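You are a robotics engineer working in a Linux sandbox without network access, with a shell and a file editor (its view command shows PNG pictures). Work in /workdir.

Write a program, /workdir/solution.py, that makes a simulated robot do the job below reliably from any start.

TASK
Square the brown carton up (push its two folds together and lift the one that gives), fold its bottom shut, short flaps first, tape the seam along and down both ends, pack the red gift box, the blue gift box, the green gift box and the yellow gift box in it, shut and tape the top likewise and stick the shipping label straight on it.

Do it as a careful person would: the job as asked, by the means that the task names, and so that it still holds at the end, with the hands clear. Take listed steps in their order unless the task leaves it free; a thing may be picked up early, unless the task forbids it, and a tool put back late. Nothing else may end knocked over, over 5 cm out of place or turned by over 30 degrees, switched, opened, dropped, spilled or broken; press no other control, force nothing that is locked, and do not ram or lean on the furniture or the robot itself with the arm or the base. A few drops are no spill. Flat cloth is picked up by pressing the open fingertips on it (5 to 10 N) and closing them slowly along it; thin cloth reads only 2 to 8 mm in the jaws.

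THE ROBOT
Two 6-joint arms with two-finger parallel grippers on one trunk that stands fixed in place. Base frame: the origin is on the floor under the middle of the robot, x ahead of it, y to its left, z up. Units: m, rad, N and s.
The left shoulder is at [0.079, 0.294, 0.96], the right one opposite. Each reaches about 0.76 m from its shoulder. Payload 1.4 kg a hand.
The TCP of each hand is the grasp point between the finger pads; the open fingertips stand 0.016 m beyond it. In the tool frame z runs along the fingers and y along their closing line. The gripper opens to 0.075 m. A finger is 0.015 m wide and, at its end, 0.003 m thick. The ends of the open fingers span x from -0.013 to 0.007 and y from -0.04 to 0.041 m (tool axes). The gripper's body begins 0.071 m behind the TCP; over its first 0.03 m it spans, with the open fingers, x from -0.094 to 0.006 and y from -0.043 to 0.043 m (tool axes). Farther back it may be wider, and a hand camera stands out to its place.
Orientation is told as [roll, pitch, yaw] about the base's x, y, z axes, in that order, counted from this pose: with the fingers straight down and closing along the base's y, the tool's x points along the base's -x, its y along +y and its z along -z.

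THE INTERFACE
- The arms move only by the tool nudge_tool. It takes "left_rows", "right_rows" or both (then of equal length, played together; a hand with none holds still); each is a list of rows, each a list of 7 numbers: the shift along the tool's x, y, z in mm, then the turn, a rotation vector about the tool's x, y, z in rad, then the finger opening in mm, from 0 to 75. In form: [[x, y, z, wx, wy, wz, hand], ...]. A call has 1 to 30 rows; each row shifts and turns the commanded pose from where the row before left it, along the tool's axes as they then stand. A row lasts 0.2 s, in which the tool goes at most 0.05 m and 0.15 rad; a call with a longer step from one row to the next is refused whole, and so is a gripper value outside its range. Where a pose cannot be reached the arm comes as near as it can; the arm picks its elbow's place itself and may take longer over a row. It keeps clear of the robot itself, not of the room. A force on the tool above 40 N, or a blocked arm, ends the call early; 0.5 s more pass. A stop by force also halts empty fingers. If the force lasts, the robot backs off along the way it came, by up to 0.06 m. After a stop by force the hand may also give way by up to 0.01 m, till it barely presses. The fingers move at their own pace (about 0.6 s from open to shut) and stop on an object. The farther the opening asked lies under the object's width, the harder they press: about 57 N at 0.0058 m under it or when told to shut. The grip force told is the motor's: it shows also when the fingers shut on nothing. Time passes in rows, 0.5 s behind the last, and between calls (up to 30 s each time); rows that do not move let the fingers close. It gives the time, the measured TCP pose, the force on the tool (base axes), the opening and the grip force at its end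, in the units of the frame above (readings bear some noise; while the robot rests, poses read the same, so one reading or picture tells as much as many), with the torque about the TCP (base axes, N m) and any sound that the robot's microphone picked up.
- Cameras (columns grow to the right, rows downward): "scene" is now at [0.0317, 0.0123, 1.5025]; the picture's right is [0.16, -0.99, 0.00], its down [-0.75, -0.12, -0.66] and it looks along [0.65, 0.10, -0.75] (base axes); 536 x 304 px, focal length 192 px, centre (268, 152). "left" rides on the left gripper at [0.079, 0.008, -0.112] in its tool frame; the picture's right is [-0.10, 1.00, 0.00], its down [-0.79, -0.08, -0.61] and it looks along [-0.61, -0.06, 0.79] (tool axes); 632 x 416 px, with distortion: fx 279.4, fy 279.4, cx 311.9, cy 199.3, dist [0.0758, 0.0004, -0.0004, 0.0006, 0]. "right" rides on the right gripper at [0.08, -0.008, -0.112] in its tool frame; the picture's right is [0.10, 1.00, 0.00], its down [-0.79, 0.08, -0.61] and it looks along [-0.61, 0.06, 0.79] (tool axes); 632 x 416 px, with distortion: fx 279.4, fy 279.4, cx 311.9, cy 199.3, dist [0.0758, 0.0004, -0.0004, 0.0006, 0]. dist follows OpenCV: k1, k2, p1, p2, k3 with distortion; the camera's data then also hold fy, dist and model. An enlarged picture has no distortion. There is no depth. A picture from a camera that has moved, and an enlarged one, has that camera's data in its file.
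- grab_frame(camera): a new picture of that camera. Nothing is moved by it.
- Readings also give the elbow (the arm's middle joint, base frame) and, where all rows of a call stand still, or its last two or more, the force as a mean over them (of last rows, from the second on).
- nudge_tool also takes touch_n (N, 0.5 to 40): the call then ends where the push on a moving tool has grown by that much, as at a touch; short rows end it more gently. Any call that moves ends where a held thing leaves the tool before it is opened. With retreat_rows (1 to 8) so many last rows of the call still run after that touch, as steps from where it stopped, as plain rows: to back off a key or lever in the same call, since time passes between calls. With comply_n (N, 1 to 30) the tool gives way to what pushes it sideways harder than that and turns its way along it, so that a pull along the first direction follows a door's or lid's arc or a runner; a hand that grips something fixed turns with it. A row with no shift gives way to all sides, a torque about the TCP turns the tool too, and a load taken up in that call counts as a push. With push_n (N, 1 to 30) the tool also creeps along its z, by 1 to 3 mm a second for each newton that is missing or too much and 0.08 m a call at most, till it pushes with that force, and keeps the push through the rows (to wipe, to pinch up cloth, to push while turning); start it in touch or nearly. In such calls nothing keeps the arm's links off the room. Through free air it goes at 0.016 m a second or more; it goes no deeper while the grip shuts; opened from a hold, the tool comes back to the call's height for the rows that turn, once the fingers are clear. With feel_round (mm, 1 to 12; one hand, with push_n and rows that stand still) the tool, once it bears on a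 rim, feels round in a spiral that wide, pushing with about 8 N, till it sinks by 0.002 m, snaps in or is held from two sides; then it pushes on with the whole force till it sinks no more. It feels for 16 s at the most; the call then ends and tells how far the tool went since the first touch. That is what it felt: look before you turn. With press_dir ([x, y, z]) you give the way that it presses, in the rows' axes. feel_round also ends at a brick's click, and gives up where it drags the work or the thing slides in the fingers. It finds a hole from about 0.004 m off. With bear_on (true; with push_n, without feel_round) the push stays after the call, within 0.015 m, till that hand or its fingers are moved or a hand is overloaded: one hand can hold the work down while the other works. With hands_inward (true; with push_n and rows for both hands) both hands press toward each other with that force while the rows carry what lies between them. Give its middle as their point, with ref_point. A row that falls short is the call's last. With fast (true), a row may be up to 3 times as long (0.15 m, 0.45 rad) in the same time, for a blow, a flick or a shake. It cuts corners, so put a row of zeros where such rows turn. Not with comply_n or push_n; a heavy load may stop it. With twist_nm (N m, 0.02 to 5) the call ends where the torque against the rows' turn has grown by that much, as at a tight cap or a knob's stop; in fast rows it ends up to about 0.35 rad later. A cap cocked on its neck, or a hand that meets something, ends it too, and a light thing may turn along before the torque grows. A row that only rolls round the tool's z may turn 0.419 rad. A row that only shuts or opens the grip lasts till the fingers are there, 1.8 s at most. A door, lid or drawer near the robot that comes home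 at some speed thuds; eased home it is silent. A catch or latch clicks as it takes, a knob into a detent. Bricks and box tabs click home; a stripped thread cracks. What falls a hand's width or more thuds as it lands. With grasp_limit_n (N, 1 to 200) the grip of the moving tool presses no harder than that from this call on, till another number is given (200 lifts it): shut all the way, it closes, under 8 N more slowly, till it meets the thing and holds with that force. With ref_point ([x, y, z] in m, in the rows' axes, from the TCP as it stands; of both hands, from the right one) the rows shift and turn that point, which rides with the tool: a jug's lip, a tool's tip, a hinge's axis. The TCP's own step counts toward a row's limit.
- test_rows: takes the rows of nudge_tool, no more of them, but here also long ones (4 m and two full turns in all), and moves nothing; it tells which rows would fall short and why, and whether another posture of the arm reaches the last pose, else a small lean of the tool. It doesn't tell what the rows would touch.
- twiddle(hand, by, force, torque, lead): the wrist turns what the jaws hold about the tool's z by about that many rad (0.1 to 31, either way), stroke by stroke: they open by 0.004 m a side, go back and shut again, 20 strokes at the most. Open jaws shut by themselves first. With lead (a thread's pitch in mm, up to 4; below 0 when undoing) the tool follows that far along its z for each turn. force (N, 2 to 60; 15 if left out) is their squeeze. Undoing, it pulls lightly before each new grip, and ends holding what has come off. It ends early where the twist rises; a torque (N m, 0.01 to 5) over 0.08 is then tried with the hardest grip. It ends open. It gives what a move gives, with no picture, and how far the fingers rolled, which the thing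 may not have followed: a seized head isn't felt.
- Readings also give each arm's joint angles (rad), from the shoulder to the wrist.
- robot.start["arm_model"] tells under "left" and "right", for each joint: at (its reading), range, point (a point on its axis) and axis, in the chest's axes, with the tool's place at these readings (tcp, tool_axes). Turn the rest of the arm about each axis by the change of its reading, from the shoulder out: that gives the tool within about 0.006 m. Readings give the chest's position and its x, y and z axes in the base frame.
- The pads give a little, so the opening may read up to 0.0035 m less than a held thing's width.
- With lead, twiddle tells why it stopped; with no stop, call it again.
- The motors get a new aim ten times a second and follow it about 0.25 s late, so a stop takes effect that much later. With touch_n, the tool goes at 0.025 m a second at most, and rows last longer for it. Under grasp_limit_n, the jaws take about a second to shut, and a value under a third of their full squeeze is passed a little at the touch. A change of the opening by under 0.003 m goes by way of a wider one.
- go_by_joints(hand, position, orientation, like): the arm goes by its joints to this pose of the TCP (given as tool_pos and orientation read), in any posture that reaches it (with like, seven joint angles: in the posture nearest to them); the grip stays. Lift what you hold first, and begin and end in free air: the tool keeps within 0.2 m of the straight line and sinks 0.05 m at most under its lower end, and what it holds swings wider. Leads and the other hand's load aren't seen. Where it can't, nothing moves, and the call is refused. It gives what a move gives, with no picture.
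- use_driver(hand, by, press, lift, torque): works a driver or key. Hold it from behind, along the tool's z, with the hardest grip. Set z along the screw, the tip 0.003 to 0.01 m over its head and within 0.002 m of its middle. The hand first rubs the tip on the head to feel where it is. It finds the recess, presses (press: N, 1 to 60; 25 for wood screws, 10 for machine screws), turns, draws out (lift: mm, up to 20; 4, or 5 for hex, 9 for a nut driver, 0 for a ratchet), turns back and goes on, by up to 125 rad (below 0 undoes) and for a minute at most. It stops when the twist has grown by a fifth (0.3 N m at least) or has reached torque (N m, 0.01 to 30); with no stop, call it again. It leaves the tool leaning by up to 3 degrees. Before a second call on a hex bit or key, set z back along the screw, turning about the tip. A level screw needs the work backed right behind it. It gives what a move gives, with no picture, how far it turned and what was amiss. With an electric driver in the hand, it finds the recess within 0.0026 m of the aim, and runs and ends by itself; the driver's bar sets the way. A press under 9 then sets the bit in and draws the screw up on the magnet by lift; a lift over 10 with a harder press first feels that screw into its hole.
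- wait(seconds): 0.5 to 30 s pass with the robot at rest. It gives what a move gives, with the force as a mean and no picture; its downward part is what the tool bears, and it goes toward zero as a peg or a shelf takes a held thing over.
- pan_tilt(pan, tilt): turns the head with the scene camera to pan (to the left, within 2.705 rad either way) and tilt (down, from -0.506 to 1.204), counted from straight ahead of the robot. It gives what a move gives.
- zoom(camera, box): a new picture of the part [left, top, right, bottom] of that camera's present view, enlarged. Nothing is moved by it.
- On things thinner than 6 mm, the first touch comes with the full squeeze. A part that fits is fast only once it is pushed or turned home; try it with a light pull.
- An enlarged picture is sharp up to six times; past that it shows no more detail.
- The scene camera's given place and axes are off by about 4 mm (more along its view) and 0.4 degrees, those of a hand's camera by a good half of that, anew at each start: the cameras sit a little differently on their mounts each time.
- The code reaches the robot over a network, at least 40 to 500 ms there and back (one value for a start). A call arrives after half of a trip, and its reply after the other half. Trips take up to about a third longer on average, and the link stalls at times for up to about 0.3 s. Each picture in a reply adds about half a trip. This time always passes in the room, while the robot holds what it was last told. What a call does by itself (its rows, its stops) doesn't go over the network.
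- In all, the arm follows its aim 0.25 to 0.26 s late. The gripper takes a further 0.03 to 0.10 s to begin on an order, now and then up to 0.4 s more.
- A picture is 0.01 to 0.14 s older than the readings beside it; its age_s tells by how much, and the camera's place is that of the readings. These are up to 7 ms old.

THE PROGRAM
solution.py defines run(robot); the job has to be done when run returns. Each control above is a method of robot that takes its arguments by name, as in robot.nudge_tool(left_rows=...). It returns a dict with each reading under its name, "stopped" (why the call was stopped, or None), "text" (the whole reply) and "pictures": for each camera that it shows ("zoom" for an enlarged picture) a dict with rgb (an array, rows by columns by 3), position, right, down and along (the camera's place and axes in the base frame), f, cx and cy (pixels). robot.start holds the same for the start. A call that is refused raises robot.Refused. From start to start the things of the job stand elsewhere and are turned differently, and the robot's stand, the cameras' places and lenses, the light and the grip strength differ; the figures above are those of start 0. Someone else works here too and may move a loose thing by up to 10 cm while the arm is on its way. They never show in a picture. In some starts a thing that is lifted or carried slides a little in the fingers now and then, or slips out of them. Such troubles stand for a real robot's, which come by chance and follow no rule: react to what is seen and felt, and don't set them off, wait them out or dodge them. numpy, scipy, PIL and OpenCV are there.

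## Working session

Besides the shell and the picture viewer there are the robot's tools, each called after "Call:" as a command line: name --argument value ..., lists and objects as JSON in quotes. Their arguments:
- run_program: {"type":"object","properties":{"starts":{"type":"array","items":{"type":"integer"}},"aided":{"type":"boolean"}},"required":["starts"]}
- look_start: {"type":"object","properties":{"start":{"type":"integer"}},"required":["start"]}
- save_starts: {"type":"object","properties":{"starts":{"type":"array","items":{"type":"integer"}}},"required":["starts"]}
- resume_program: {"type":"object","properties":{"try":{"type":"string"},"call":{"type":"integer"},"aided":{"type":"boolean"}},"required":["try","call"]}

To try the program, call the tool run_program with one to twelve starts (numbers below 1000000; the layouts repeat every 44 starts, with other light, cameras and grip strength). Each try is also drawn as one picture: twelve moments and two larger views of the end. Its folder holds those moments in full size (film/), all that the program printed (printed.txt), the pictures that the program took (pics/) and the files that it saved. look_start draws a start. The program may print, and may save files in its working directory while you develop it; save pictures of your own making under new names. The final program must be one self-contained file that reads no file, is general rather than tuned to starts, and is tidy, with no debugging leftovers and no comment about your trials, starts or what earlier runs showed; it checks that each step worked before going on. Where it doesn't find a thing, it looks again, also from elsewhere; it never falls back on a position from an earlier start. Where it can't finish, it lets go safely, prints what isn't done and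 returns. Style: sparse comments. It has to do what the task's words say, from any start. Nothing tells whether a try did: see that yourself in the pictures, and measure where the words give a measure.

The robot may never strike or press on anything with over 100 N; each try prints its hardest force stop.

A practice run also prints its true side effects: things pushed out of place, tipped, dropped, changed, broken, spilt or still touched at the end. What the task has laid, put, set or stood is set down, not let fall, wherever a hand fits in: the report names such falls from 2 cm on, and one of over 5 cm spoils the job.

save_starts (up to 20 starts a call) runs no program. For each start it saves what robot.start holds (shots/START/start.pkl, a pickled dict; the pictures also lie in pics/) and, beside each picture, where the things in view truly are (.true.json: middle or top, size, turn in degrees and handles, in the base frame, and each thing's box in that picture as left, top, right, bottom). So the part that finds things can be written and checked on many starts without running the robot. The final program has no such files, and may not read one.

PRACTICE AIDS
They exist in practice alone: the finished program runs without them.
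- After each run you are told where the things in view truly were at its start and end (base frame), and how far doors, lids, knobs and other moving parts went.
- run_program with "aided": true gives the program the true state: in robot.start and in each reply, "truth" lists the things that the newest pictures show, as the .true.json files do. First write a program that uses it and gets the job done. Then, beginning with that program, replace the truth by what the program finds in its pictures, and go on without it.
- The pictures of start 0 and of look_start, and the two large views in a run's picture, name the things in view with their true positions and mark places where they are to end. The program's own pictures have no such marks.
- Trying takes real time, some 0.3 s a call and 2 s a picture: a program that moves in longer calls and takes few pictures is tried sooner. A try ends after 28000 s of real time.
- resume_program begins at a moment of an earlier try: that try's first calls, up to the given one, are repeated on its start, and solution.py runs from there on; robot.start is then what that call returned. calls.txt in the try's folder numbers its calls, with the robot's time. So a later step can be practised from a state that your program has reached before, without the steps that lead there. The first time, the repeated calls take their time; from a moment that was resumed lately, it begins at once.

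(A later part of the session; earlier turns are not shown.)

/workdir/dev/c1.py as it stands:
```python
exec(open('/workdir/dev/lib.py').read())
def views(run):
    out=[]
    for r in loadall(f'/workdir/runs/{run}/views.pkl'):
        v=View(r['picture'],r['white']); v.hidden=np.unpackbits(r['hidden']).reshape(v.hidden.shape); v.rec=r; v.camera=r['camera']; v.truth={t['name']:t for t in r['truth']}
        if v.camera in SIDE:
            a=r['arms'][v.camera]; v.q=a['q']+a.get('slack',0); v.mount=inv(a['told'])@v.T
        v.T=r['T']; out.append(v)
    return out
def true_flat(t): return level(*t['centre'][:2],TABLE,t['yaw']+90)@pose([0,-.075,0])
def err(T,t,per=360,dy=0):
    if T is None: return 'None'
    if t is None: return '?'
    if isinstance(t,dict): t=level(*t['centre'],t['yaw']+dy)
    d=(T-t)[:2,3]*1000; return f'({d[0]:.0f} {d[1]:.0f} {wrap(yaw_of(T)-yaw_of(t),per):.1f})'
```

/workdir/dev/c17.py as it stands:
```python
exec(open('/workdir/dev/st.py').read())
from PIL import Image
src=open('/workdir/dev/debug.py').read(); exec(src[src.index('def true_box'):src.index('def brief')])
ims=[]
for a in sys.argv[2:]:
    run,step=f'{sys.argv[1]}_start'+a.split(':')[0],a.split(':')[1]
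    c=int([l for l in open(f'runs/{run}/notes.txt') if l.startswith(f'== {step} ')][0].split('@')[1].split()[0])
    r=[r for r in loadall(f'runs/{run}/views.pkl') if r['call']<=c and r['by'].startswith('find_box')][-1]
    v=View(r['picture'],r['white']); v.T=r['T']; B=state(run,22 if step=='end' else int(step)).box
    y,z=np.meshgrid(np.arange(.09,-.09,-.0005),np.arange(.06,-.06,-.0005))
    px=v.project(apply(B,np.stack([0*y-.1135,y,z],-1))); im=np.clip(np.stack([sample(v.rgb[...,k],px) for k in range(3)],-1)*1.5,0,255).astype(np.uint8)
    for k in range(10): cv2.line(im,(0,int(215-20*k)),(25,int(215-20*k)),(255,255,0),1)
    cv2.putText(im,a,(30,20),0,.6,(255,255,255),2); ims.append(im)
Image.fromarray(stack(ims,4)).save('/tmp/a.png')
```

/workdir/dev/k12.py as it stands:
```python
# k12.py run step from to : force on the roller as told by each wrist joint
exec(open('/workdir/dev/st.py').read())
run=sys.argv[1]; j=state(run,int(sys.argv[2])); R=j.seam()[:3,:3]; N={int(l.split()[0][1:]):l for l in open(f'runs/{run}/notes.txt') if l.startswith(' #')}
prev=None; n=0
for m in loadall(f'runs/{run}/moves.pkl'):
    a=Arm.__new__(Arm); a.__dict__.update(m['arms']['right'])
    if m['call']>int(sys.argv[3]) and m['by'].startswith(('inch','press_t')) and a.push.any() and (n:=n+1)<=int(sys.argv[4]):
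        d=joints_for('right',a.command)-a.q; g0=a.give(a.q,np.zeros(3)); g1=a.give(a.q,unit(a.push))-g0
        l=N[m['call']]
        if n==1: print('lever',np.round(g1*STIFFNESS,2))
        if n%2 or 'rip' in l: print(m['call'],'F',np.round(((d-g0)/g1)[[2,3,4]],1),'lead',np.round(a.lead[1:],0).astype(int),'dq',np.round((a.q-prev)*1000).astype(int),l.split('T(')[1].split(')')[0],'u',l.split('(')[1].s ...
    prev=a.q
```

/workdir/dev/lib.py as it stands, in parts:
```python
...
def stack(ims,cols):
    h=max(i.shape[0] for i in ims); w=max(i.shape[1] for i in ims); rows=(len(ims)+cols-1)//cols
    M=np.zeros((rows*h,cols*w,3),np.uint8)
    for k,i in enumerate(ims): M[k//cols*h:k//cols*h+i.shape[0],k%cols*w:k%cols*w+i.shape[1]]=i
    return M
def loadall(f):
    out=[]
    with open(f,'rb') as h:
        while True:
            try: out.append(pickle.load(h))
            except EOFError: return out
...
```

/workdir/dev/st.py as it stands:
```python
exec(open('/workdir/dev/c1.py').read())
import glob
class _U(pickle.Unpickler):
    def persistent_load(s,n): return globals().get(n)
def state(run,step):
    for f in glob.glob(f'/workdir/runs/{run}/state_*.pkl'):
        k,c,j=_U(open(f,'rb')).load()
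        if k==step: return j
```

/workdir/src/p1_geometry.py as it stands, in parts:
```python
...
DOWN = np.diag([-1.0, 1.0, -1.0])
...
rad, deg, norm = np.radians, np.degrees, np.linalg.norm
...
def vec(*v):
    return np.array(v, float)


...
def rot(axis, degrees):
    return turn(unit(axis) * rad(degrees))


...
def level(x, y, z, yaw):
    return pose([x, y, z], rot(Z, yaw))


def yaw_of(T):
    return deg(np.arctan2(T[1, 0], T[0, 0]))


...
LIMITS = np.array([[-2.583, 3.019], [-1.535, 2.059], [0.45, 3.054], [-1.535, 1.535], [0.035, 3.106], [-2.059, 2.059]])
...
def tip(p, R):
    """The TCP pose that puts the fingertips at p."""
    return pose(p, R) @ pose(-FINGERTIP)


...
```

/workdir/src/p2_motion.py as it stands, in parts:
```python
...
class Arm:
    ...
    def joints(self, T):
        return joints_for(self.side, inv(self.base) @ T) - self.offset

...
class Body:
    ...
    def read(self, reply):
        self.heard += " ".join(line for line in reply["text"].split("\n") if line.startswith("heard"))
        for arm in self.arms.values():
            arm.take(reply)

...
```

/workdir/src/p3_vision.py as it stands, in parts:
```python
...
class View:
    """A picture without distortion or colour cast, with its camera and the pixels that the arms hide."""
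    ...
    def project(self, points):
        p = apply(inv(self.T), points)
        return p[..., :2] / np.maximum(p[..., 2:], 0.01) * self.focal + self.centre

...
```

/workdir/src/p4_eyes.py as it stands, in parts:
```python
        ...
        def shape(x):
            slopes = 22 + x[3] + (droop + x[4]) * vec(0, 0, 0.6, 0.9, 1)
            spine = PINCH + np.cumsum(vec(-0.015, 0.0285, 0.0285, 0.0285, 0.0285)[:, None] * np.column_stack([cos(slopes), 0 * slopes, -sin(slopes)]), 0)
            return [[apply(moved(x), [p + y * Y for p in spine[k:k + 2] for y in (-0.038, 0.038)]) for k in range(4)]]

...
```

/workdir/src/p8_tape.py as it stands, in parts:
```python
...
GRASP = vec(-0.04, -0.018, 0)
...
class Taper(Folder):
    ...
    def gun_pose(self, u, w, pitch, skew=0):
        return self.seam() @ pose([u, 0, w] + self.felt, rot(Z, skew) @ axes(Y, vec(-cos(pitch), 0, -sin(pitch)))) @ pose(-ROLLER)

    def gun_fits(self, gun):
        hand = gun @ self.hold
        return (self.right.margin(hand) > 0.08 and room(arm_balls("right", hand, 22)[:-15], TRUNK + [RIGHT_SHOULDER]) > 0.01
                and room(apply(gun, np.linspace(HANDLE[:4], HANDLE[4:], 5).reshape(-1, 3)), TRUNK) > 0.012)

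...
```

```bash
cd /workdir; sed -n '/#255 /,/#293 /p' runs/052_start16/notes.txt | sed 's/ t180//; s/ b\[.*\]//; s/d(0 0) //' | cut -c1-150; echo; sed -n '/#356 /,/#372 /p' runs/052_start16/notes.txt | sed 's/ t180//; s/ b\[.*\]//; s/d(0 0) //' | cut -c1-150; python3 dev/k12.py 052_start16 7 260 40
```

```text
 #255 fly_roller:1548 (-140 4 -18) p68 T(-142 5 -28) B(407 -9 861) y18 w88
 #256 inch:1558 (-140 4 -18) p68 T(-142 5 -28) B(407 -9 861) y18 w88
 #257 inch:1558 (-133 3 -33) p70 T(-134 7 -45) B(407 -9 861) y18 w88
 #258 inch:1558 (-140 3 -25) p69 T(-143 4 -34) B(407 -9 861) y18 w88
 #259 bear_down:1551 l(408 -16 916) e(5 -0 -1) F(-1 1 12) w75 B(407 -9 861) y18 w88
 #260 press_tail:1572 (-118 2 -22) p70 T(-125 4 -32) B(406 -9 861) y18 w88
 #261 inch:1558 (-113 1 -23) p70 T(-124 4 -32) B(402 -10 861) y19 w89 rip
 #262 inch:1558 (-113 1 -23) p69 T(-125 5 -32) B(402 -10 861) y19 w89
 #263 inch:1558 (-113 1 -23) p69 T(-125 4 -32) B(402 -10 861) y19 w89
 #264 inch:1558 (-113 1 -23) p68 T(-124 5 -32) B(402 -10 861) y19 w89
 #265 inch:1558 (-113 0 -24) p68 T(-126 5 -31) B(402 -10 861) y19 w89
 #266 inch:1558 (-113 0 -25) p68 T(-126 5 -32) B(401 -10 861) y18 w89
 #267 inch:1558 (-114 -0 -28) p68 T(-126 4 -35) B(401 -10 861) y18 w89
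 #268 inch:1558 (-115 -1 -29) p68 T(-126 4 -36) B(401 -10 861) y18 w89
 #269 inch:1558 (-116 -2 -33) p68 T(-128 3 -40) B(401 -10 861) y18 w89
 #270 inch:1558 (-115 -2 -32) p68 T(-128 1 -41) B(401 -10 861) y18 w89
 #271 inch:1558 (-117 -3 -36) p68 T(-129 -0 -44) B(401 -10 861) y18 w89
 #272 inch:1558 (-117 -3 -35) p68 T(-129 0 -44) B(401 -10 861) y19 w89
 #273 inch:1558 (-117 -3 -37) p68 T(-129 0 -45) B(401 -10 861) y19 w89
 #274 inch:1558 (-118 -4 -39) p67 T(-131 1 -48) B(401 -10 861) y19 w89
 #275 inch:1558 (-118 -4 -40) p67 T(-131 1 -48) B(401 -10 861) y19 w89
 #276 inch:1558 (-118 -4 -40) p67 T(-132 1 -48) B(401 -10 861) y19 w89
 #277 inch:1558 (-118 -6 -41) p67 T(-131 0 -49) B(401 -10 861) y19 w89
 #278 inch:1558 (-118 -6 -42) p67 T(-131 0 -50) B(401 -10 861) y19 w89
 #279 inch:1558 (-119 -6 -45) p67 T(-132 -1 -52) B(401 -10 861) y19 w89 snap
 #280 inch:1558 (-119 -5 -45) p67 T(-132 -1 -53) B(401 -10 861) y19 w89
 #281 inch:1558 (-98 -4 -46) p71 T(-128 2 -54) B(386 -18 861) y21 w92
 #282 inch:1558 (-96 -3 -46) p70 T(-127 2 -54) B(384 -19 861) y21 w92
 #283 inch:1558 (-89 -2 -45) p71 T(-127 3 -54) B(378 -23 861) y22 w92
 #284 inch:1558 (-83 -2 -40) p71 T(-125 5 -49) B(372 -26 861) y22 w92
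 #285 inch:1558 (-81 -1 -29) p69 T(-128 5 -38) B(372 -26 861) y22 w92 rip
 #286 inch:1558 (-81 -0 -29) p69 T(-126 6 -37) B(372 -26 861) y22 w92
 #287 inch:1558 (-80 0 -21) p69 T(-125 6 -29) B(372 -26 861) y22 w92
 #288 inch:1558 (-67 2 -19) p71 T(-127 4 -27) B(361 -31 861) y22 w92
 #289 inch:1558 (-69 2 1) p69 T(-126 4 -8) B(361 -31 861) y22 w92 rip
 #290 inch:1558 (-67 2 -6) p69 T(-127 4 -13) B(361 -31 861) y22 w92
 #291 inch:1558 (-67 2 -9) p68 T(-124 4 -18) B(361 -31 861) y22 w92
 #292 bear_down:1551 l(409 -14 915) e(6 1 -1) F(-0 0 10) w75 B(361 -31 861) y21 w92
 #293 fly_roller:1548 (-116 3 22) p68 T(-168 7 11) B(361 -31 861) y21 w92

 #356 press_tail:1572 (-120 1 -23) p78 T(-124 9 -24) B(347 -48 861) y2 w92 rip
 #357 inch:1558 (-119 1 -25) p77 T(-125 6 -26) B(347 -48 861) y2 w92
 #358 inch:1558 (-118 1 -26) p77 T(-126 5 -27) B(347 -48 861) y2 w92
 #359 inch:1558 (-118 1 -29) p77 T(-126 5 -30) B(347 -48 861) y2 w92
 #360 inch:1558 (-119 -0 -31) p77 T(-125 5 -32) B(347 -48 861) y2 w92
 #361 inch:1558 (-118 -0 -32) p77 T(-126 5 -33) B(347 -48 861) y2 w92
 #362 inch:1558 (-118 -1 -35) p76 T(-124 5 -36) B(347 -48 861) y2 w92
 #363 inch:1558 (-118 -0 -37) p76 T(-125 5 -38) B(347 -48 861) y2 w92
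 #364 inch:1558 (-118 -1 -38) p76 T(-126 5 -39) B(347 -48 861) y2 w92
 #365 inch:1558 (-118 -1 -41) p76 T(-124 5 -42) B(347 -48 861) y2 w92 rip
 #366 inch:1558 (-117 -0 -42) p76 T(-124 5 -42) B(347 -48 861) y2 w92
 #367 inch:1558 (-110 1 -43) p78 T(-124 5 -43) B(340 -48 861) y2 w92
 #368 inch:1558 (-109 1 -34) p77 T(-126 4 -34) B(340 -48 861) y2 w92 rip
 #369 inch:1558 (-100 2 -32) p79 T(-124 3 -32) B(329 -49 861) y2 w92
 #370 inch:1558 (-99 1 -16) p77 T(-126 3 -16) B(329 -49 861) y2 w92 rip
 #371 inch:1558 (-100 1 -12) p77 T(-124 3 -14) B(329 -49 861) y2 w92
 #372 bear_down:1551 l(340 -49 915) e(-2 -3 -1) F(0 -0 11) w75 B(329 -49 861) y2 w92
lever [ 0.17  0.08  0.28  0.33 -0.07  0.11]
261 F [6.7 4.3 5.8] lead [-1  1 -1  0  1] dq [  1 -45  82 -43   1   1] -124 4 -32 u -113 rip
263 F [12.1  4.6  5.5] lead [-1  1 -1  0  1] dq [  0 -15  29 -23  -1   0] -125 4 -32 u -113 
265 F [11.3  4.7  5.2] lead [-1  1 -1  0  1] dq [  0 -10  22 -19  -1   2] -126 5 -31 u -113 
267 F [12.1  4.7  4.9] lead [-1  1 -1  0  1] dq [  0  -1  14 -17  -3   2] -126 4 -35 u -114 
269 F [8.4 5.2 4.2] lead [-1  1 -1  0  1] dq [  0  -3  22 -24  -2   3] -128 3 -40 u -116 
271 F [9.4 5.2 4.1] lead [-1  1 -1  0  1] dq [  0  -2  16 -19  -1   2] -129 -0 -44 u -117 
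273 F [10.6  5.   3.8] lead [-1  1 -1  0  1] dq [  0  -2  11 -12  -2   1] -129 0 -45 u -117 
275 F [11.9  5.   3.6] lead [-1  1 -1  0  1] dq [ 0  3 -1  0 -1 -2] -131 1 -48 u -118 
277 F [14.2  4.9  2.9] lead [-1  1 -1  0  1] dq [-2  2  5 -7 -5 -1] -131 0 -49 u -118 
279 F [13.3  5.2  1.8] lead [-1  1 -1  0  1] dq [ -4  -1  15 -15  -8   1] -132 -1 -52 u -119 
281 F [0.4 4.5 1.8] lead [-1  1 -1  0  1] dq [ -2   1 -26  92  -1  -4] -128 2 -54 u -98 
283 F [11.3  4.7  1.5] lead [-1  1 -1  0  1] dq [-2 -9  7 23  0 -6] -127 3 -54 u -89 
285 F [8.  5.4 2. ] lead [-1  1 -1  0  1] dq [ -1 -34  18  -2   1 -12] -128 5 -38 u -81 rip
287 F [3.9 6.1 2.2] lead [-1  1 -1  0  1] dq [ -1  -3 -27  31   0  -6] -125 6 -29 u -80 
289 F [11.5  4.9  2.6] lead [-1  1 -1  0  1] dq [  1 -46   9   0   1   3] -126 4 -8 u -69 rip
291 F [13.1  4.9  2.5] lead [-1  1 -1  0  1] dq [  1 -13  35 -31  -1   0] -124 4 -18 u -67 
356 F [8.4 4.1 4.3] lead [-1  1 -1  1  1] dq [  7 -55  93 -31  -3  21] -124 9 -24 u -120 rip
357 F [9.8 4.5 4.1] lead [-1  1 -1  1  1] dq [  1 -15  34 -34   0   3] -125 6 -26 u -119 
359 F [11.5  4.4  4. ] lead [-1  1 -1  1  1] dq [  1  -3  17 -20   0   0] -126 5 -30 u -118 
361 F [11.8  4.4  4.1] lead [-1  1 -1  1  1] dq [ 1  1  3 -4  1 -3] -126 5 -33 u -118 
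363 F [10.8  4.5  4. ] lead [-1  1 -1  1  1] dq [-1  2  6 -5  0 -5] -125 5 -38 u -118 
```

```bash
cd /workdir; cat > dev/t2.py <<'EOF'
# tails: true (u,w) of the roller at each small step, with pitch and hold lean
import re,sys,glob
for d in sorted(glob.glob(f'/workdir/runs/{sys.argv[1]}_start{sys.argv[2] if len(sys.argv)>2 else "*"}'),key=lambda d:int(d.split('start')[1])):
    o=[]; lean=''; last=None; B0=None
    for l in open(d+'/notes.txt'):
        if l.startswith('   hold'): lean=l.split()[-1]
        m=re.search(r'#\d+ (\w+):\d+ \(([-\d ]+)\) p(\d+)',l)
        if not m: continue
        b=m[2].split(); t=re.search(r'T\(([-\d ]+)\)',l); t=t[1].split() if t else ['0','0','0']
        B=re.search(r'B\(([-\d ]+)\)',l); B=B[1].split()[0] if B else '?'
        ev='S'*l.count('snap')+'*'*l.count('rip')
        s=f"{t[2]}({abs(int(t[0]))-126})"+ev
        if m[1]=='fly_roller':
            if any('[' in x for x in o): print(d.split('start')[1].ljust(2),*o,f'B{B0}>{B}')
            o=[f"{'far' if int(b[0])<0 else 'near'} L{lean} p{m[3]}"]; B0=B
        elif m[1]=='press_tail': o.append(f'[{b[2]}/{s}]')
        elif m[1]=='run_roller': o.append(f'p{m[3]}:{s}')
        elif s!=last: o.append(s)
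        last=s
EOF
python3 dev/t2.py 052 | grep far; grep -n "GUN\b\|ROLLER\|GUN_BLOCKS\|HANDLE" src/p[1-5]*.py
```

```text
4  far L21 p74 [-25/-29(-3)*] -29(-3) -30(-3) -33(-2) -36(-1) -39(-3) -42(-2)* -42(-2) -36(-2)* -24(-2) -13(-1)* B402>401
4  far L21 p73 [-25/-29(1)*] -30(-1) -31(-2) -35(0) -37(0) -39(1) -42(0)* -42(0) -38(1)* -31(0) -22(-1) -12(-1)* B405>405
13 far L23 p70 -24(0) [-26/-25(-1)*] -27(-1) -28(-1) -33(-2) -34(-2) -34(-1) -34(-2) -34(-1) -35(0) -36(1) -39(0) -39(1) -42(0) -42(1) -44(1) -46(1) -44(-1)* -44(-1) -44(0) -38(1)* -33(-2) -26(0) -18(-2)* B399>384
13 far L26 p72 [-25/-23(-2)*] -23(-3) -23(-1) -26(-1) -27(-1) -30(-1) -30(-2) -31(-1) -31(-2) -32(-2) -34(1) -36(0) -36(1) -37(1) -38(1) -40(1) -41(1) -42(0) -43(2) -43(1) -38(1) -37(-1) -35(0) -34(0) -31(-2) -25(-1) -20(-1) -13(-1)* B404>404
16 far L39 p68 -45(8) -34(17) [-22/-32(-1)] -32(-2)* -32(-1) -32(-2) -31(0) -32(0) -35(0) -36(0) -40(2) -41(2) -44(3) -45(3) -48(5) -48(6) -49(5) -50(5) -52(6)S -53(6) -54(2) -54(1) -49(-1) -38(2)* -37(0) -29(-1) -27(1) -8(0)* -13(1) -18(-2) B407>361
16 far L23 p77 [-23/-24(-2)*] -26(-1) -27(0) -30(0) -32(-1) -33(0) -36(-2) -38(-1) -39(0) -42(-2)* -42(-2) -43(-2) -34(0)* -32(-2) -16(0)* -14(-2) B347>329
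17 far L21 p73 [-22/-20(-2)*] -20(-3) -21(-3) -27(0) -28(-3) -29(-2) -32(-2) -36(-2) -38(-2) -40(0) -40(-1) -40(0) -40(-2) -41(-1) -42(-2) -43(-1) -43(0) -43(2) -45(1) -45(0) -45(-1)* -45(-1) -45(-2) -45(0) -29(-1)* -27(-1) -22(-1) -13(0)* B406>392
17 far L22 p71 -13(6) -22(0) [-40/-39(-1)*] -40(-2) -40(-1) -40(0) -40(1) -41(-2) -41(1) -41(-1) -41(0) -44(0) -44(1) -47(1) -47(2) -47(3) -45(0) -44(0) -41(0) -39(-2) -37(-4)* -32(-1) -24(-2) -18(-1)* B401>401
17 far L18 p73 [-23/-22(-2)*] -24(-1) -28(-1) -30(-3) -31(-2) -33(-1) -34(-2) -35(-1) -37(-2) -39(0) -39(-1) -40(-2) -48(1) -49(2) -48(1) -46(0) -43(-1) -33(-2)* -33(-3) -30(-2) -25(0) -20(0) B412>411
src/p3_vision.py:173:ROLL, ROLLER = vec(0.037, 0.0085, 0.024), vec(0.1415, -0.0505, 0)
src/p3_vision.py:174:HANDLE = block((-0.151, -0.0285, -0.0135), (-0.023, -0.0075, 0.0135))
src/p3_vision.py:175:GUN = {"red": [HANDLE], "card": [drum(*ROLL[:2], 0.054, -ROLL[2], ROLL[2])]}
src/p3_vision.py:177:GUN_BLOCKS = np.array([HANDLE, block((-0.03, -0.046, -0.029), (0.091, 0.063, 0.029)), block((0.09, -0.063, -0.029), (0.155, -0.02, 0.029))])
src/p4_eyes.py:64:            fits.append(fit_on_table(view, GUN, T))
src/p4_eyes.py:70:    model = {"red": GUN["red"], "card": GUN["card"], "tape": GUN["card"] + [drum(*ROLLER[:2], 0.0125, -ROLL[2], ROLL[2]), TAPE_RUN]}
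src/p5_job.py:23:        return [*apply(self.gun, GUN_BLOCKS), apply(self.label, FEEDER), *self.leaflet]
src/p5_job.py:59:        finder = lambda view: gift_in(view, colour, where=lambda T: room(T[None, :3, 3], apply(self.gun, GUN_BLOCKS)) > 0.01)
```

```bash
cd /workdir; cat dev/st.py | head -30; sed -n '/^LIMITS/,/^def hand_balls/p' src/p1_geometry.py; cat > dev/k13.py <<'EOF'
exec(open('/workdir/dev/st.py').read())
for run,step in (('052_start13',7),('052_start13',18)):
  j=state(run,step); j.felt=vec(0,0,.008); print(run,step,np.round(j.box[:3,3],3),round(yaw_of(j.box)))
  for lean in (7,12,17,22,27,32,39):
    j.hold=tip(GRASP - 0.02 * Z, rot(Y, -lean) @ DOWN); o=[]
    for p in (72,76,80,84):
        g=j.gun_pose(-.128,-.03,p); h=g@j.hold; q=j.right.joints(h)
        m=np.r_[q-LIMITS[:,0],LIMITS[:,1]-q]
        o.append(f'p{p}: {m.min():.2f}@{m.argmin()} {int(j.gun_fits(g))}')
    for p in (38,50):
        g=j.gun_pose(.128,-.04,p); h=g@j.hold; q=j.right.joints(h)
        m=np.r_[q-LIMITS[:,0],LIMITS[:,1]-q]
        o.append(f'near{p}: {m.min():.2f}@{m.argmin()} {int(j.gun_fits(g))}')
    print(' ',lean,' | '.join(o))
EOF
python3 dev/k13.py
```

```text
exec(open('/workdir/dev/c1.py').read())
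import glob
class _U(pickle.Unpickler):
    def persistent_load(s,n): return globals().get(n)
def state(run,step):
    for f in glob.glob(f'/workdir/runs/{run}/state_*.pkl'):
        k,c,j=_U(open(f,'rb')).load()
        if k==step: return j
LIMITS = np.array([[-2.583, 3.019], [-1.535, 2.059], [0.45, 3.054], [-1.535, 1.535], [0.035, 3.106], [-2.059, 2.059]])
SHOULDER = both(lambda side: vec(0.06, 0.3 * SIDE[side], 0.96))
FINGERTIP = vec(-0.003, 0, 0.016)


def tip(p, R):
    """The TCP pose that puts the fingertips at p."""
    return pose(p, R) @ pose(-FINGERTIP)


def resting(p, R, jaw=0):
    """The TCP pose with the fingertips over p and their lowest corner at its height."""
    return shifted(tip(p, R), abs(R[2, :2]) @ [0.01, 0.003 + jaw / 2000] * Z)


def joints_for(side, T):
    s = SIDE[side]
    wrist = apply(T, [-0.044, 0, -0.1663]) - SHOULDER[side]
    yaw = np.arctan2(wrist[1], wrist[0])
    M = turn(-yaw * Z) @ T[:3, :3] @ DOWN
    pitch, roll, spin = np.arctan2(M[0, 2], M[2, 2]), -np.arcsin(np.clip(M[1, 2], -1, 1)), np.arctan2(M[1, 0], M[1, 1])
    r = np.hypot(wrist[0], wrist[1]) - 0.02 + 0.074 * np.sin(pitch)
    h = wrist[2] + 0.074 * np.cos(pitch)
    d, a, b = np.hypot(r, h), 0.264, 0.2522
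    bend = np.arccos(np.clip((d * d - a * a - b * b) / (2 * a * b), -1, 1))
    shoulder = np.arctan2(r, h) - np.arctan2(b * np.sin(bend), a + b * np.cos(bend))
    elbow = bend + 0.2402
    return vec(-s * yaw, shoulder, elbow, pitch + np.pi - shoulder - elbow, np.pi / 2 + s * roll, s * spin)


def links(side, q):
    """Frames of the upper arm, the forearm, the wrist and the TCP."""
    s = SIDE[side]
    upper = pose(SHOULDER[side], turn(-s * q[0] * Z)) @ pose([0.02, 0, 0], turn(q[1] * Y))
    fore = upper @ pose([0, 0, 0.264], turn((q[2] - np.pi / 2) * Y))
    wrist = fore @ pose([0.245, 0, 0.06], turn((q[3] - np.pi / 2) * Y))
    hand = wrist @ pose([0, 0, -0.074], turn(s * (q[4] - np.pi / 2) * X) @ turn(s * q[5] * Z) @ DOWN)
    return upper, fore, wrist, hand @ pose([0.044, 0, 0.1663])


def fk(side, q):
    return links(side, q)[-1]


def jacobian(side, q):
    T = fk(side, q)
    changes = [(fk(side, q + d) - T) / 1e-5 for d in np.eye(6) * 1e-5]
    return np.array([np.r_[D[:3, 3], (D[:3, :3] @ T[:3, :3].T)[[2, 0, 1], [1, 2, 0]]] for D in changes]).T


def balls(T, *runs):
    """Rows of (x, y, z, radius) along straight runs, each given by its two ends and a count."""
    rows = np.concatenate([np.linspace(a, b, n) for a, b, n in runs]) / 1000
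    return np.column_stack([apply(T, rows[:, :3]), rows[:, 3]])


def hand_balls(side, T, jaw):
052_start13 7 [ 0.396 -0.01   0.861] 18
  7 p72: -0.22@2 0 | p76: -0.22@2 0 | p80: -0.22@2 0 | p84: -0.22@2 0 | near38: -0.01@4 0 | near50: -0.00@4 0
  12 p72: -0.22@2 0 | p76: -0.22@2 0 | p80: -0.22@2 0 | p84: -0.22@2 0 | near38: 0.06@4 0 | near50: 0.08@4 0
  17 p72: -0.22@2 0 | p76: -0.22@2 0 | p80: -0.22@2 0 | p84: -0.22@2 0 | near38: 0.15@4 1 | near50: 0.16@4 1
  22 p72: -0.22@2 0 | p76: -0.22@2 0 | p80: -0.22@2 0 | p84: -0.22@2 0 | near38: 0.23@8 1 | near50: 0.25@4 1
  27 p72: -0.22@2 0 | p76: -0.22@2 0 | p80: -0.22@2 0 | p84: -0.22@2 0 | near38: 0.23@8 1 | near50: 0.35@4 1
  32 p72: -0.22@2 0 | p76: -0.22@2 0 | p80: -0.22@2 0 | p84: -0.22@2 0 | near38: 0.23@8 1 | near50: 0.46@4 1
  39 p72: -0.22@2 0 | p76: -0.22@2 0 | p80: -0.22@2 0 | p84: -0.22@2 0 | near38: 0.25@8 1 | near50: 0.45@11 1
052_start13 18 [0.401 0.008 0.788] 22
  7 p72: -0.22@2 0 | p76: -0.22@2 0 | p80: -0.22@2 0 | p84: -0.22@2 0 | near38: -0.03@4 0 | near50: -0.01@4 0
  12 p72: -0.22@2 0 | p76: -0.22@2 0 | p80: -0.22@2 0 | p84: -0.22@2 0 | near38: 0.04@4 0 | near50: 0.06@4 0
  17 p72: -0.22@2 0 | p76: -0.22@2 0 | p80: -0.22@2 0 | p84: -0.22@2 0 | near38: 0.12@4 0 | near50: 0.15@4 1
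  22 p72: -0.08@2 0 | p76: -0.22@2 0 | p80: -0.22@2 0 | p84: -0.22@2 0 | near38: 0.11@8 0 | near50: 0.23@4 1
  27 p72: 0.03@2 0 | p76: -0.22@2 0 | p80: -0.22@2 0 | p84: -0.22@2 0 | near38: 0.07@8 0 | near50: 0.32@8 1
  32 p72: 0.08@2 1 | p76: -0.22@2 0 | p80: -0.22@2 0 | p84: -0.22@2 0 | near38: 0.04@8 0 | near50: 0.31@8 1
  39 p72: 0.12@2 1 | p76: -0.22@2 0 | p80: -0.22@2 0 | p84: -0.22@2 0 | near38: 0.02@8 0 | near50: 0.30@8 1
```

```bash
cd /workdir; rm -f /tmp/a.png; python3 dev/c17.py 052 4:17 13:17 17:17 4:end 13:end 17:end; ls runs/052_start13 runs/052_start13/film | head -40
```

```text
runs/052_start13:
calls.txt
film
film.png
moves.pkl
notes.txt
pics
printed.txt
solution.py
state_1044.80_0.382.pkl
state_108.10_0.331.pkl
state_1200.90_0.329.pkl
state_1225.50_0.329.pkl
state_1277.50_0.434.pkl
state_1303.50_0.330.pkl
state_210.30_0.331.pkl
state_303.20_0.332.pkl
state_329.00_0.405.pkl
state_365.60_0.331.pkl
state_393.00_0.331.pkl
state_469.90_0.379.pkl
state_615.10_0.330.pkl
state_639.50_0.330.pkl
state_695.20_0.331.pkl
state_723.10_0.331.pkl
state_763.50_0.381.pkl
state_813.10_0.391.pkl
state_860.30_0.376.pkl
state_904.70_0.385.pkl
state_941.00_0.332.pkl
state_970.10_0.331.pkl
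views.pkl

runs/052_start13/film:
00_0s.png
01_49s.png
02_96s.png
03_120s.png
04_196s.png
05_310s.png
```

View /tmp/a.png

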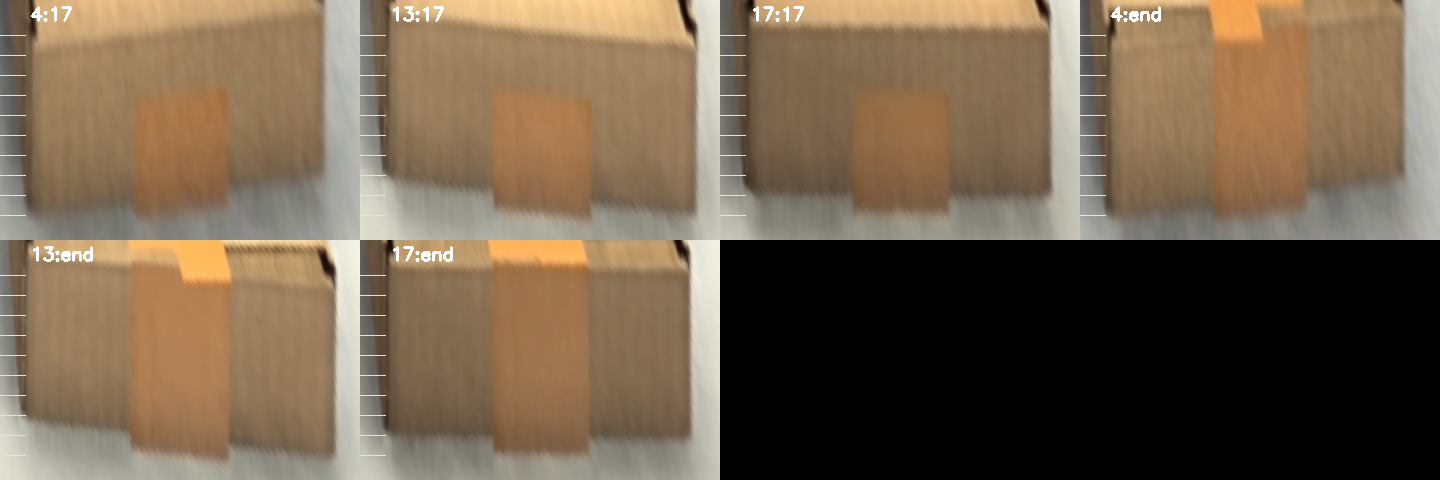

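View /workdir/runs/052_start13/film.png

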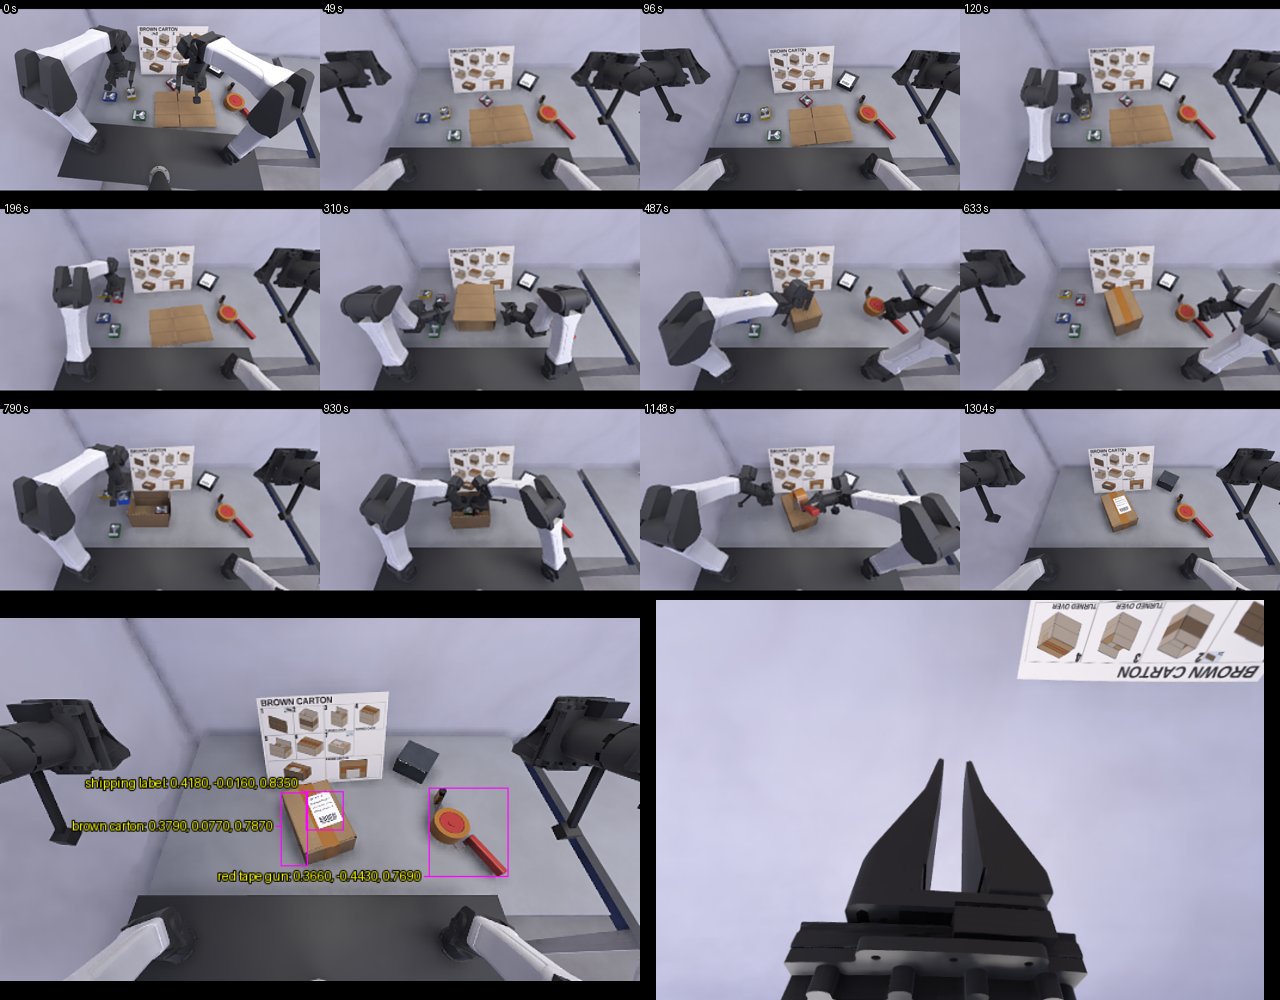

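```bash
cd /workdir; ls runs | head -8; ls runs/001*/pics runs/002*/pics | head -40; cat runs/001*/calls.txt | head
```

```text
002_start1
003_start0
004_start0
005_start2
006_start2
007_start2
008_start2
008_start8
runs/002_start1/pics:
000_left.json
000_left.png
000_right.json
000_right.png
000_scene.json
000_scene.pngls: cannot access 'runs/001*/pics': No such file or directory
cat: 'runs/001*/calls.txt': No such file or directory
```

```bash
cd /workdir; cat > dev/c20.py <<'EOF'
exec(open('/workdir/dev/st.py').read())
from PIL import Image
run='052_start13'; j=state(run,7); L=np.concatenate(j.leaflet); c=L.mean(0); print(np.round(L.min(0),3),np.round(L.max(0),3))
best=[]
for r in loadall(f'runs/{run}/views.pkl'):
    v=View(r['picture'],r['white']); v.T=r['T']
    p=vec(c[0],L[:,1].min()+.09,.78); px=v.project(p[None])[0]; h,w=v.rgb.shape[:2]
    if 30<px[0]<w-30 and 20<px[1]<h-20: best.append((r['picture']['f']/norm(p-v.T[:3,3]),r['call'],r['camera'],px,v.rgb))
best.sort(key=lambda b:-b[0]); ims=[]
for b in best[:6]:
    print(b[:4]); s=int(b[0]*.13); x,y=b[3].astype(int); im=np.pad(b[4],((s,s),(s,s),(0,0)))[y+s//3:y+2*s-s//3,x:x+2*s]
    ims.append(cv2.resize(np.clip(im,0,255).astype(np.uint8),(420,280),interpolation=cv2.INTER_CUBIC))
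Image.fromarray(stack(ims,3)).save('/tmp/a.png')
EOF
rm -f /tmp/a.png; python3 dev/c20.py
```

```text
[ 0.564 -0.271  0.719] [0.736 0.249 1.012]
(np.float64(901.4323154407535), 97, 'left', array([ 94.8165, 121.4797]))
(np.float64(743.3610293225312), 160, 'scene', array([405.9317,  28.1486]))
(np.float64(734.2893651177907), 163, 'scene', array([406.9582,  27.8367]))
(np.float64(733.4646683719053), 173, 'scene', array([407.806 ,  28.0538]))
(np.float64(642.6621076712169), 199, 'scene', array([373.7548,  21.8218]))
(np.float64(605.677789927887), 7, 'left', array([172.607 , 331.3711]))
```

```bash
cd /workdir; cat > dev/k14.py <<'EOF'
exec(open('/workdir/dev/st.py').read())
j=state('052_start13',7); j.felt=vec(0,0,.005); j.right.offset[:]=0; j.right.base=np.eye(4)
def ok(u,w,p): return any(j.gun_fits(j.gun_pose(u,w,p,s)) for s in (0,-3,3,-6,6))
def far(): 
    return next((p for p in range(84,59,-2) if ok(-.13,-.04,p) and ok(-.14,-.02,p)),0)
def near():
    lo=next((p for p in range(30,61,2) if ok(.126,-.045,p) and ok(.135,-.008,p)),99)
    return lo
z=float(sys.argv[1])
for yaw in map(int,sys.argv[2].split(',')):
  for y in (-.06,-.01,.04):
    o=[]
    for x in (.36,.38,.40,.42):
        j.box=level(x,y,z,yaw); r=[]
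        for lean in (17,22,32):
            j.hold=tip(GRASP - 0.02 * Z, rot(Y, -lean) @ DOWN); r.append(f'{far()}/{near()}')
        o.append(f'x{x}: '+' '.join(r))
    print(yaw,y,' | '.join(o),flush=True)
EOF
python3 dev/k14.py .861 5,17,28 > /tmp/b1.txt & python3 dev/k14.py .7875 10,21,32 > /tmp/b2.txt; wait; cat /tmp/b1.txt; echo; cat /tmp/b2.txt
```

```text
5 -0.06 x0.36: 84/46 84/46 84/58 | x0.38: 84/44 84/42 84/42 | x0.4: 84/42 84/40 84/40 | x0.42: 84/40 82/38 80/36
5 -0.01 x0.36: 84/99 84/99 84/99 | x0.38: 82/99 84/99 82/99 | x0.4: 82/99 80/99 78/99 | x0.42: 76/99 76/99 76/36
5 0.04 x0.36: 0/99 60/99 80/99 | x0.38: 0/99 68/99 76/99 | x0.4: 0/99 76/99 74/99 | x0.42: 64/99 72/99 72/99
17 -0.06 x0.36: 84/44 84/44 82/46 | x0.38: 82/40 80/40 78/42 | x0.4: 78/32 76/34 74/38 | x0.42: 74/30 72/30 72/32
17 -0.01 x0.36: 84/36 84/38 82/40 | x0.38: 80/32 82/34 78/36 | x0.4: 78/30 76/30 74/32 | x0.42: 74/30 72/30 70/30
17 0.04 x0.36: 80/42 78/38 76/36 | x0.38: 76/40 74/38 74/34 | x0.4: 70/36 72/36 72/32 | x0.42: 70/32 68/32 70/32
28 -0.06 x0.36: 70/99 72/99 72/99 | x0.38: 66/99 68/99 70/99 | x0.4: 62/99 66/99 68/99 | x0.42: 0/99 62/99 64/46
28 -0.01 x0.36: 74/32 74/36 74/38 | x0.38: 70/30 70/30 70/32 | x0.4: 66/30 66/30 66/30 | x0.42: 62/30 62/30 64/30
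28 0.04 x0.36: 74/30 74/30 72/30 | x0.38: 70/30 70/30 68/30 | x0.4: 66/30 66/30 64/30 | x0.42: 62/30 62/30 62/30

10 -0.06 x0.36: 84/54 84/54 84/54 | x0.38: 84/50 84/50 84/50 | x0.4: 84/46 84/46 84/48 | x0.42: 84/44 84/42 82/46
10 -0.01 x0.36: 84/99 84/99 84/99 | x0.38: 84/99 84/56 84/54 | x0.4: 84/52 82/52 82/52 | x0.42: 80/46 82/48 82/48
10 0.04 x0.36: 84/99 84/99 84/99 | x0.38: 80/99 82/99 82/99 | x0.4: 76/99 78/99 78/99 | x0.42: 76/99 74/99 76/99
21 -0.06 x0.36: 84/50 84/50 84/54 | x0.38: 82/44 82/44 82/48 | x0.4: 78/44 78/44 78/42 | x0.42: 74/40 74/42 74/40
21 -0.01 x0.36: 84/46 84/46 84/46 | x0.38: 84/44 82/44 80/44 | x0.4: 80/40 78/40 76/40 | x0.42: 74/40 74/36 74/38
21 0.04 x0.36: 82/48 82/50 82/50 | x0.38: 80/42 78/44 78/46 | x0.4: 74/36 78/38 76/44 | x0.42: 72/30 74/32 72/40
32 -0.06 x0.36: 70/99 74/99 76/50 | x0.38: 66/99 70/99 74/44 | x0.4: 62/99 66/99 70/40 | x0.42: 0/99 62/99 66/38
32 -0.01 x0.36: 76/42 76/42 76/42 | x0.38: 70/38 72/40 72/40 | x0.4: 66/36 68/36 70/40 | x0.42: 62/34 64/32 66/38
32 0.04 x0.36: 74/38 74/38 74/40 | x0.38: 70/36 70/36 70/36 | x0.4: 66/32 66/34 68/32 | x0.42: 62/30 62/30 64/30
```

```bash
cd /workdir; python3 dev/t2.py 052 | grep near; grep -n "press_tail" runs/052_start4/notes.txt | cut -c1-100; c=$(grep "press_tail" runs/052_start4/notes.txt | sed -n 2p | awk '{print $1}' | tr -d '#'); python3 dev/k12.py 052_start4 7 $((c-1)) 14;  sed -n "/#$((c-5)) /,/#$((c+17)) /p" runs/052_start4/notes.txt | sed 's/ t180//; s/ b\[.*\]//; s/d(0 0) //' | cut -c1-120
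```

```text
4  near L21 p40 -19(10) [-10/-13(1)*] -12(0) -13(2) -13(1) -14(0) -18(0) -21(1) -26(1) -27(2) -28(0) -30(2) -30(0) -38(0)* p42:-37(2) p46:-36(1) p50:-35(3)S B403>404
4  near L21 p41 [-15/-18(1)*] -18(0) -23(1)* -26(0) -30(-1) -35(1) -38(0) -41(1)* p44:-41(2) p46:-39(0)S* B406>406
13 near L24 p40 [-17/-27(1)*] -26(1) -25(0) -30(1) -34(1) -37(2) -38(0) -40(0)* p42:-37(0) p46:-36(1)S B385>386
13 near L27 p42 -25(17) -17(15) [-10/-18(0)*] -18(2) -23(1)* -27(2) -33(0) -37(1) -40(2) -45(3)* p46:-46(1)S B404>404
17 near L21 p39 [-12/-11(-1)] -19(0)* -23(-1) -25(1) -24(0) -24(-1) -25(1) -27(1) -32(1) -36(1) -39(2) -42(2)* p42:-41(0) p46:-42(0) p50:-42(1)S B393>394
17 near L21 p41 -19(24) -11(22) [23/25(-40)] B401>401
17 near L21 p39 -19(21) -10(20) [-7/-7(1)*] -9(0) -13(0) -19(0) -25(1)* -29(1) -34(2) -37(1) -41(0)* p43:-40(1) p47:-38(-1)S B411>411
177: #226 press_tail:1572 (-118 4 -25) p77 d(0 0) T(-123 4 -29) B(402 -14 861) y16 t180 w87 b[90 90 
215: #267 press_tail:1572 (127 1 -10) p40 d(0 0) T(127 -5 -13) B(403 -20 861) y16 t180 w87 b[90 90 9
410: #483 press_tail:1572 (-121 4 -25) p74 d(0 0) T(-127 9 -29) B(405 3 787) y22 t0 w87 b[90 - 90 -]
447: #523 press_tail:1572 (124 5 -15) p40 d(0 0) T(127 -4 -18) B(406 2 787) y22 t0 w87 b[- 90 90 -] 
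lever [-0.17 -0.05 -0.23 -0.19  0.14 -0.11]
267 F [13.5  8.6  4.9] lead [ 1 -1 -1 -1 -1] dq [ -7  81 -47 -30  -3 -10] 127 -5 -13 u 127 rip
269 F [-1.8 10.4  5.7] lead [ 1 -1 -1 -1 -1] dq [-2  2 -2 -1 -2  1] 128 -5 -13 u 125 
271 F [-2.3 10.7  6. ] lead [ 1 -1 -1 -1 -1] dq [  3   9  17 -35  -8   5] 126 -10 -14 u 123 
273 F [-4.3 10.3  6.1] lead [ 1 -1 -1 -1 -1] dq [ -1  14   8 -19  -8  -5] 127 -15 -21 u 124 
275 F [-1.5  8.9  6.6] lead [ 1 -1 -1 -1 -1] dq [-15   9   8  -8 -22 -15] 128 -15 -27 u 125 
277 F [-0.6  8.7  6.7] lead [ 1 -1 -1 -1 -1] dq [-14   4   7  -2 -14 -13] 128 -13 -30 u 124 
279 F [-0.2  9.1  6.6] lead [ 1 -1 -1 -1 -1] dq [-10  23  10  -8  -2 -17] 126 -9 -38 u 124 rip
483 F [4.1 4.2 8.9] lead [-1  1 -1  0  0] dq [   3 -154  297 -149   -1   13] -127 9 -29 u -121 rip
 #262 run_roller:1534 (104 0 10) p40 d(8 -6) T(98 -2 12) B(403 -19 861) y16 w87 rip
 #263 fly_roller:1548 (139 3 -19) p40 T(135 0 -20) B(403 -19 861) y16 w87
 #264 inch:1558 (139 3 -19) p40 T(135 0 -20) B(403 -19 861) y16 w87
 #265 inch:1558 (139 2 -17) p40 T(136 -1 -19) B(403 -19 861) y16 w87
 #266 bear_down:1551 l(460 15 911) e(-1 1 -4) F(2 1 18) w40 B(403 -19 861) y16 w87
 #267 press_tail:1572 (127 1 -10) p40 T(127 -5 -13) B(403 -20 861) y16 w87 rip
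 #268 inch:1558 (126 1 -9) p40 T(126 -5 -12) B(403 -20 861) y16 w87
 #269 inch:1558 (125 1 -9) p40 T(128 -5 -13) B(403 -20 861) y16 w87
 #270 inch:1558 (124 -0 -8) p39 T(127 -8 -13) B(404 -20 861) y16 w87
 #271 inch:1558 (123 -2 -10) p38 T(126 -10 -14) B(404 -20 861) y16 w87
 #272 inch:1558 (124 -5 -14) p38 T(126 -13 -18) B(404 -20 861) y16 w87
 #273 inch:1558 (124 -6 -16) p39 T(127 -15 -21) B(404 -20 861) y16 w87
 #274 inch:1558 (124 -7 -21) p38 T(127 -16 -26) B(404 -20 861) y16 w87
 #275 inch:1558 (125 -6 -23) p38 T(128 -15 -27) B(404 -20 861) y16 w87
 #276 inch:1558 (125 -5 -24) p38 T(126 -15 -28) B(404 -20 861) y16 w87
 #277 inch:1558 (124 -4 -26) p38 T(128 -13 -30) B(404 -20 861) y16 w87
 #278 inch:1558 (125 -3 -27) p37 T(126 -13 -30) B(404 -20 861) y16 w87
 #279 inch:1558 (124 -0 -35) p38 T(126 -9 -38) B(404 -20 861) y16 w87 rip
 #280 run_roller:1534 (123 3 -32) p42 T(128 -6 -37) B(404 -20 861) y16 w87
 #281 run_roller:1534 (123 2 -32) p46 d(-0 -1) T(127 -5 -36) B(404 -20 861) y16 w87
 #282 run_roller:1534 (125 0 -32) p50 d(-1 -2) T(129 -5 -35) B(404 -20 861) y16 w87 snap
 #283 bear_down:1551 l(462 13 911) e(2 -1 -4) F(-1 2 15) w40 B(404 -20 861) y16 w87
 #284 fly_roller:1548 (150 3 35) p43 T(149 -1 32) B(404 -20 861) y16 w87
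```

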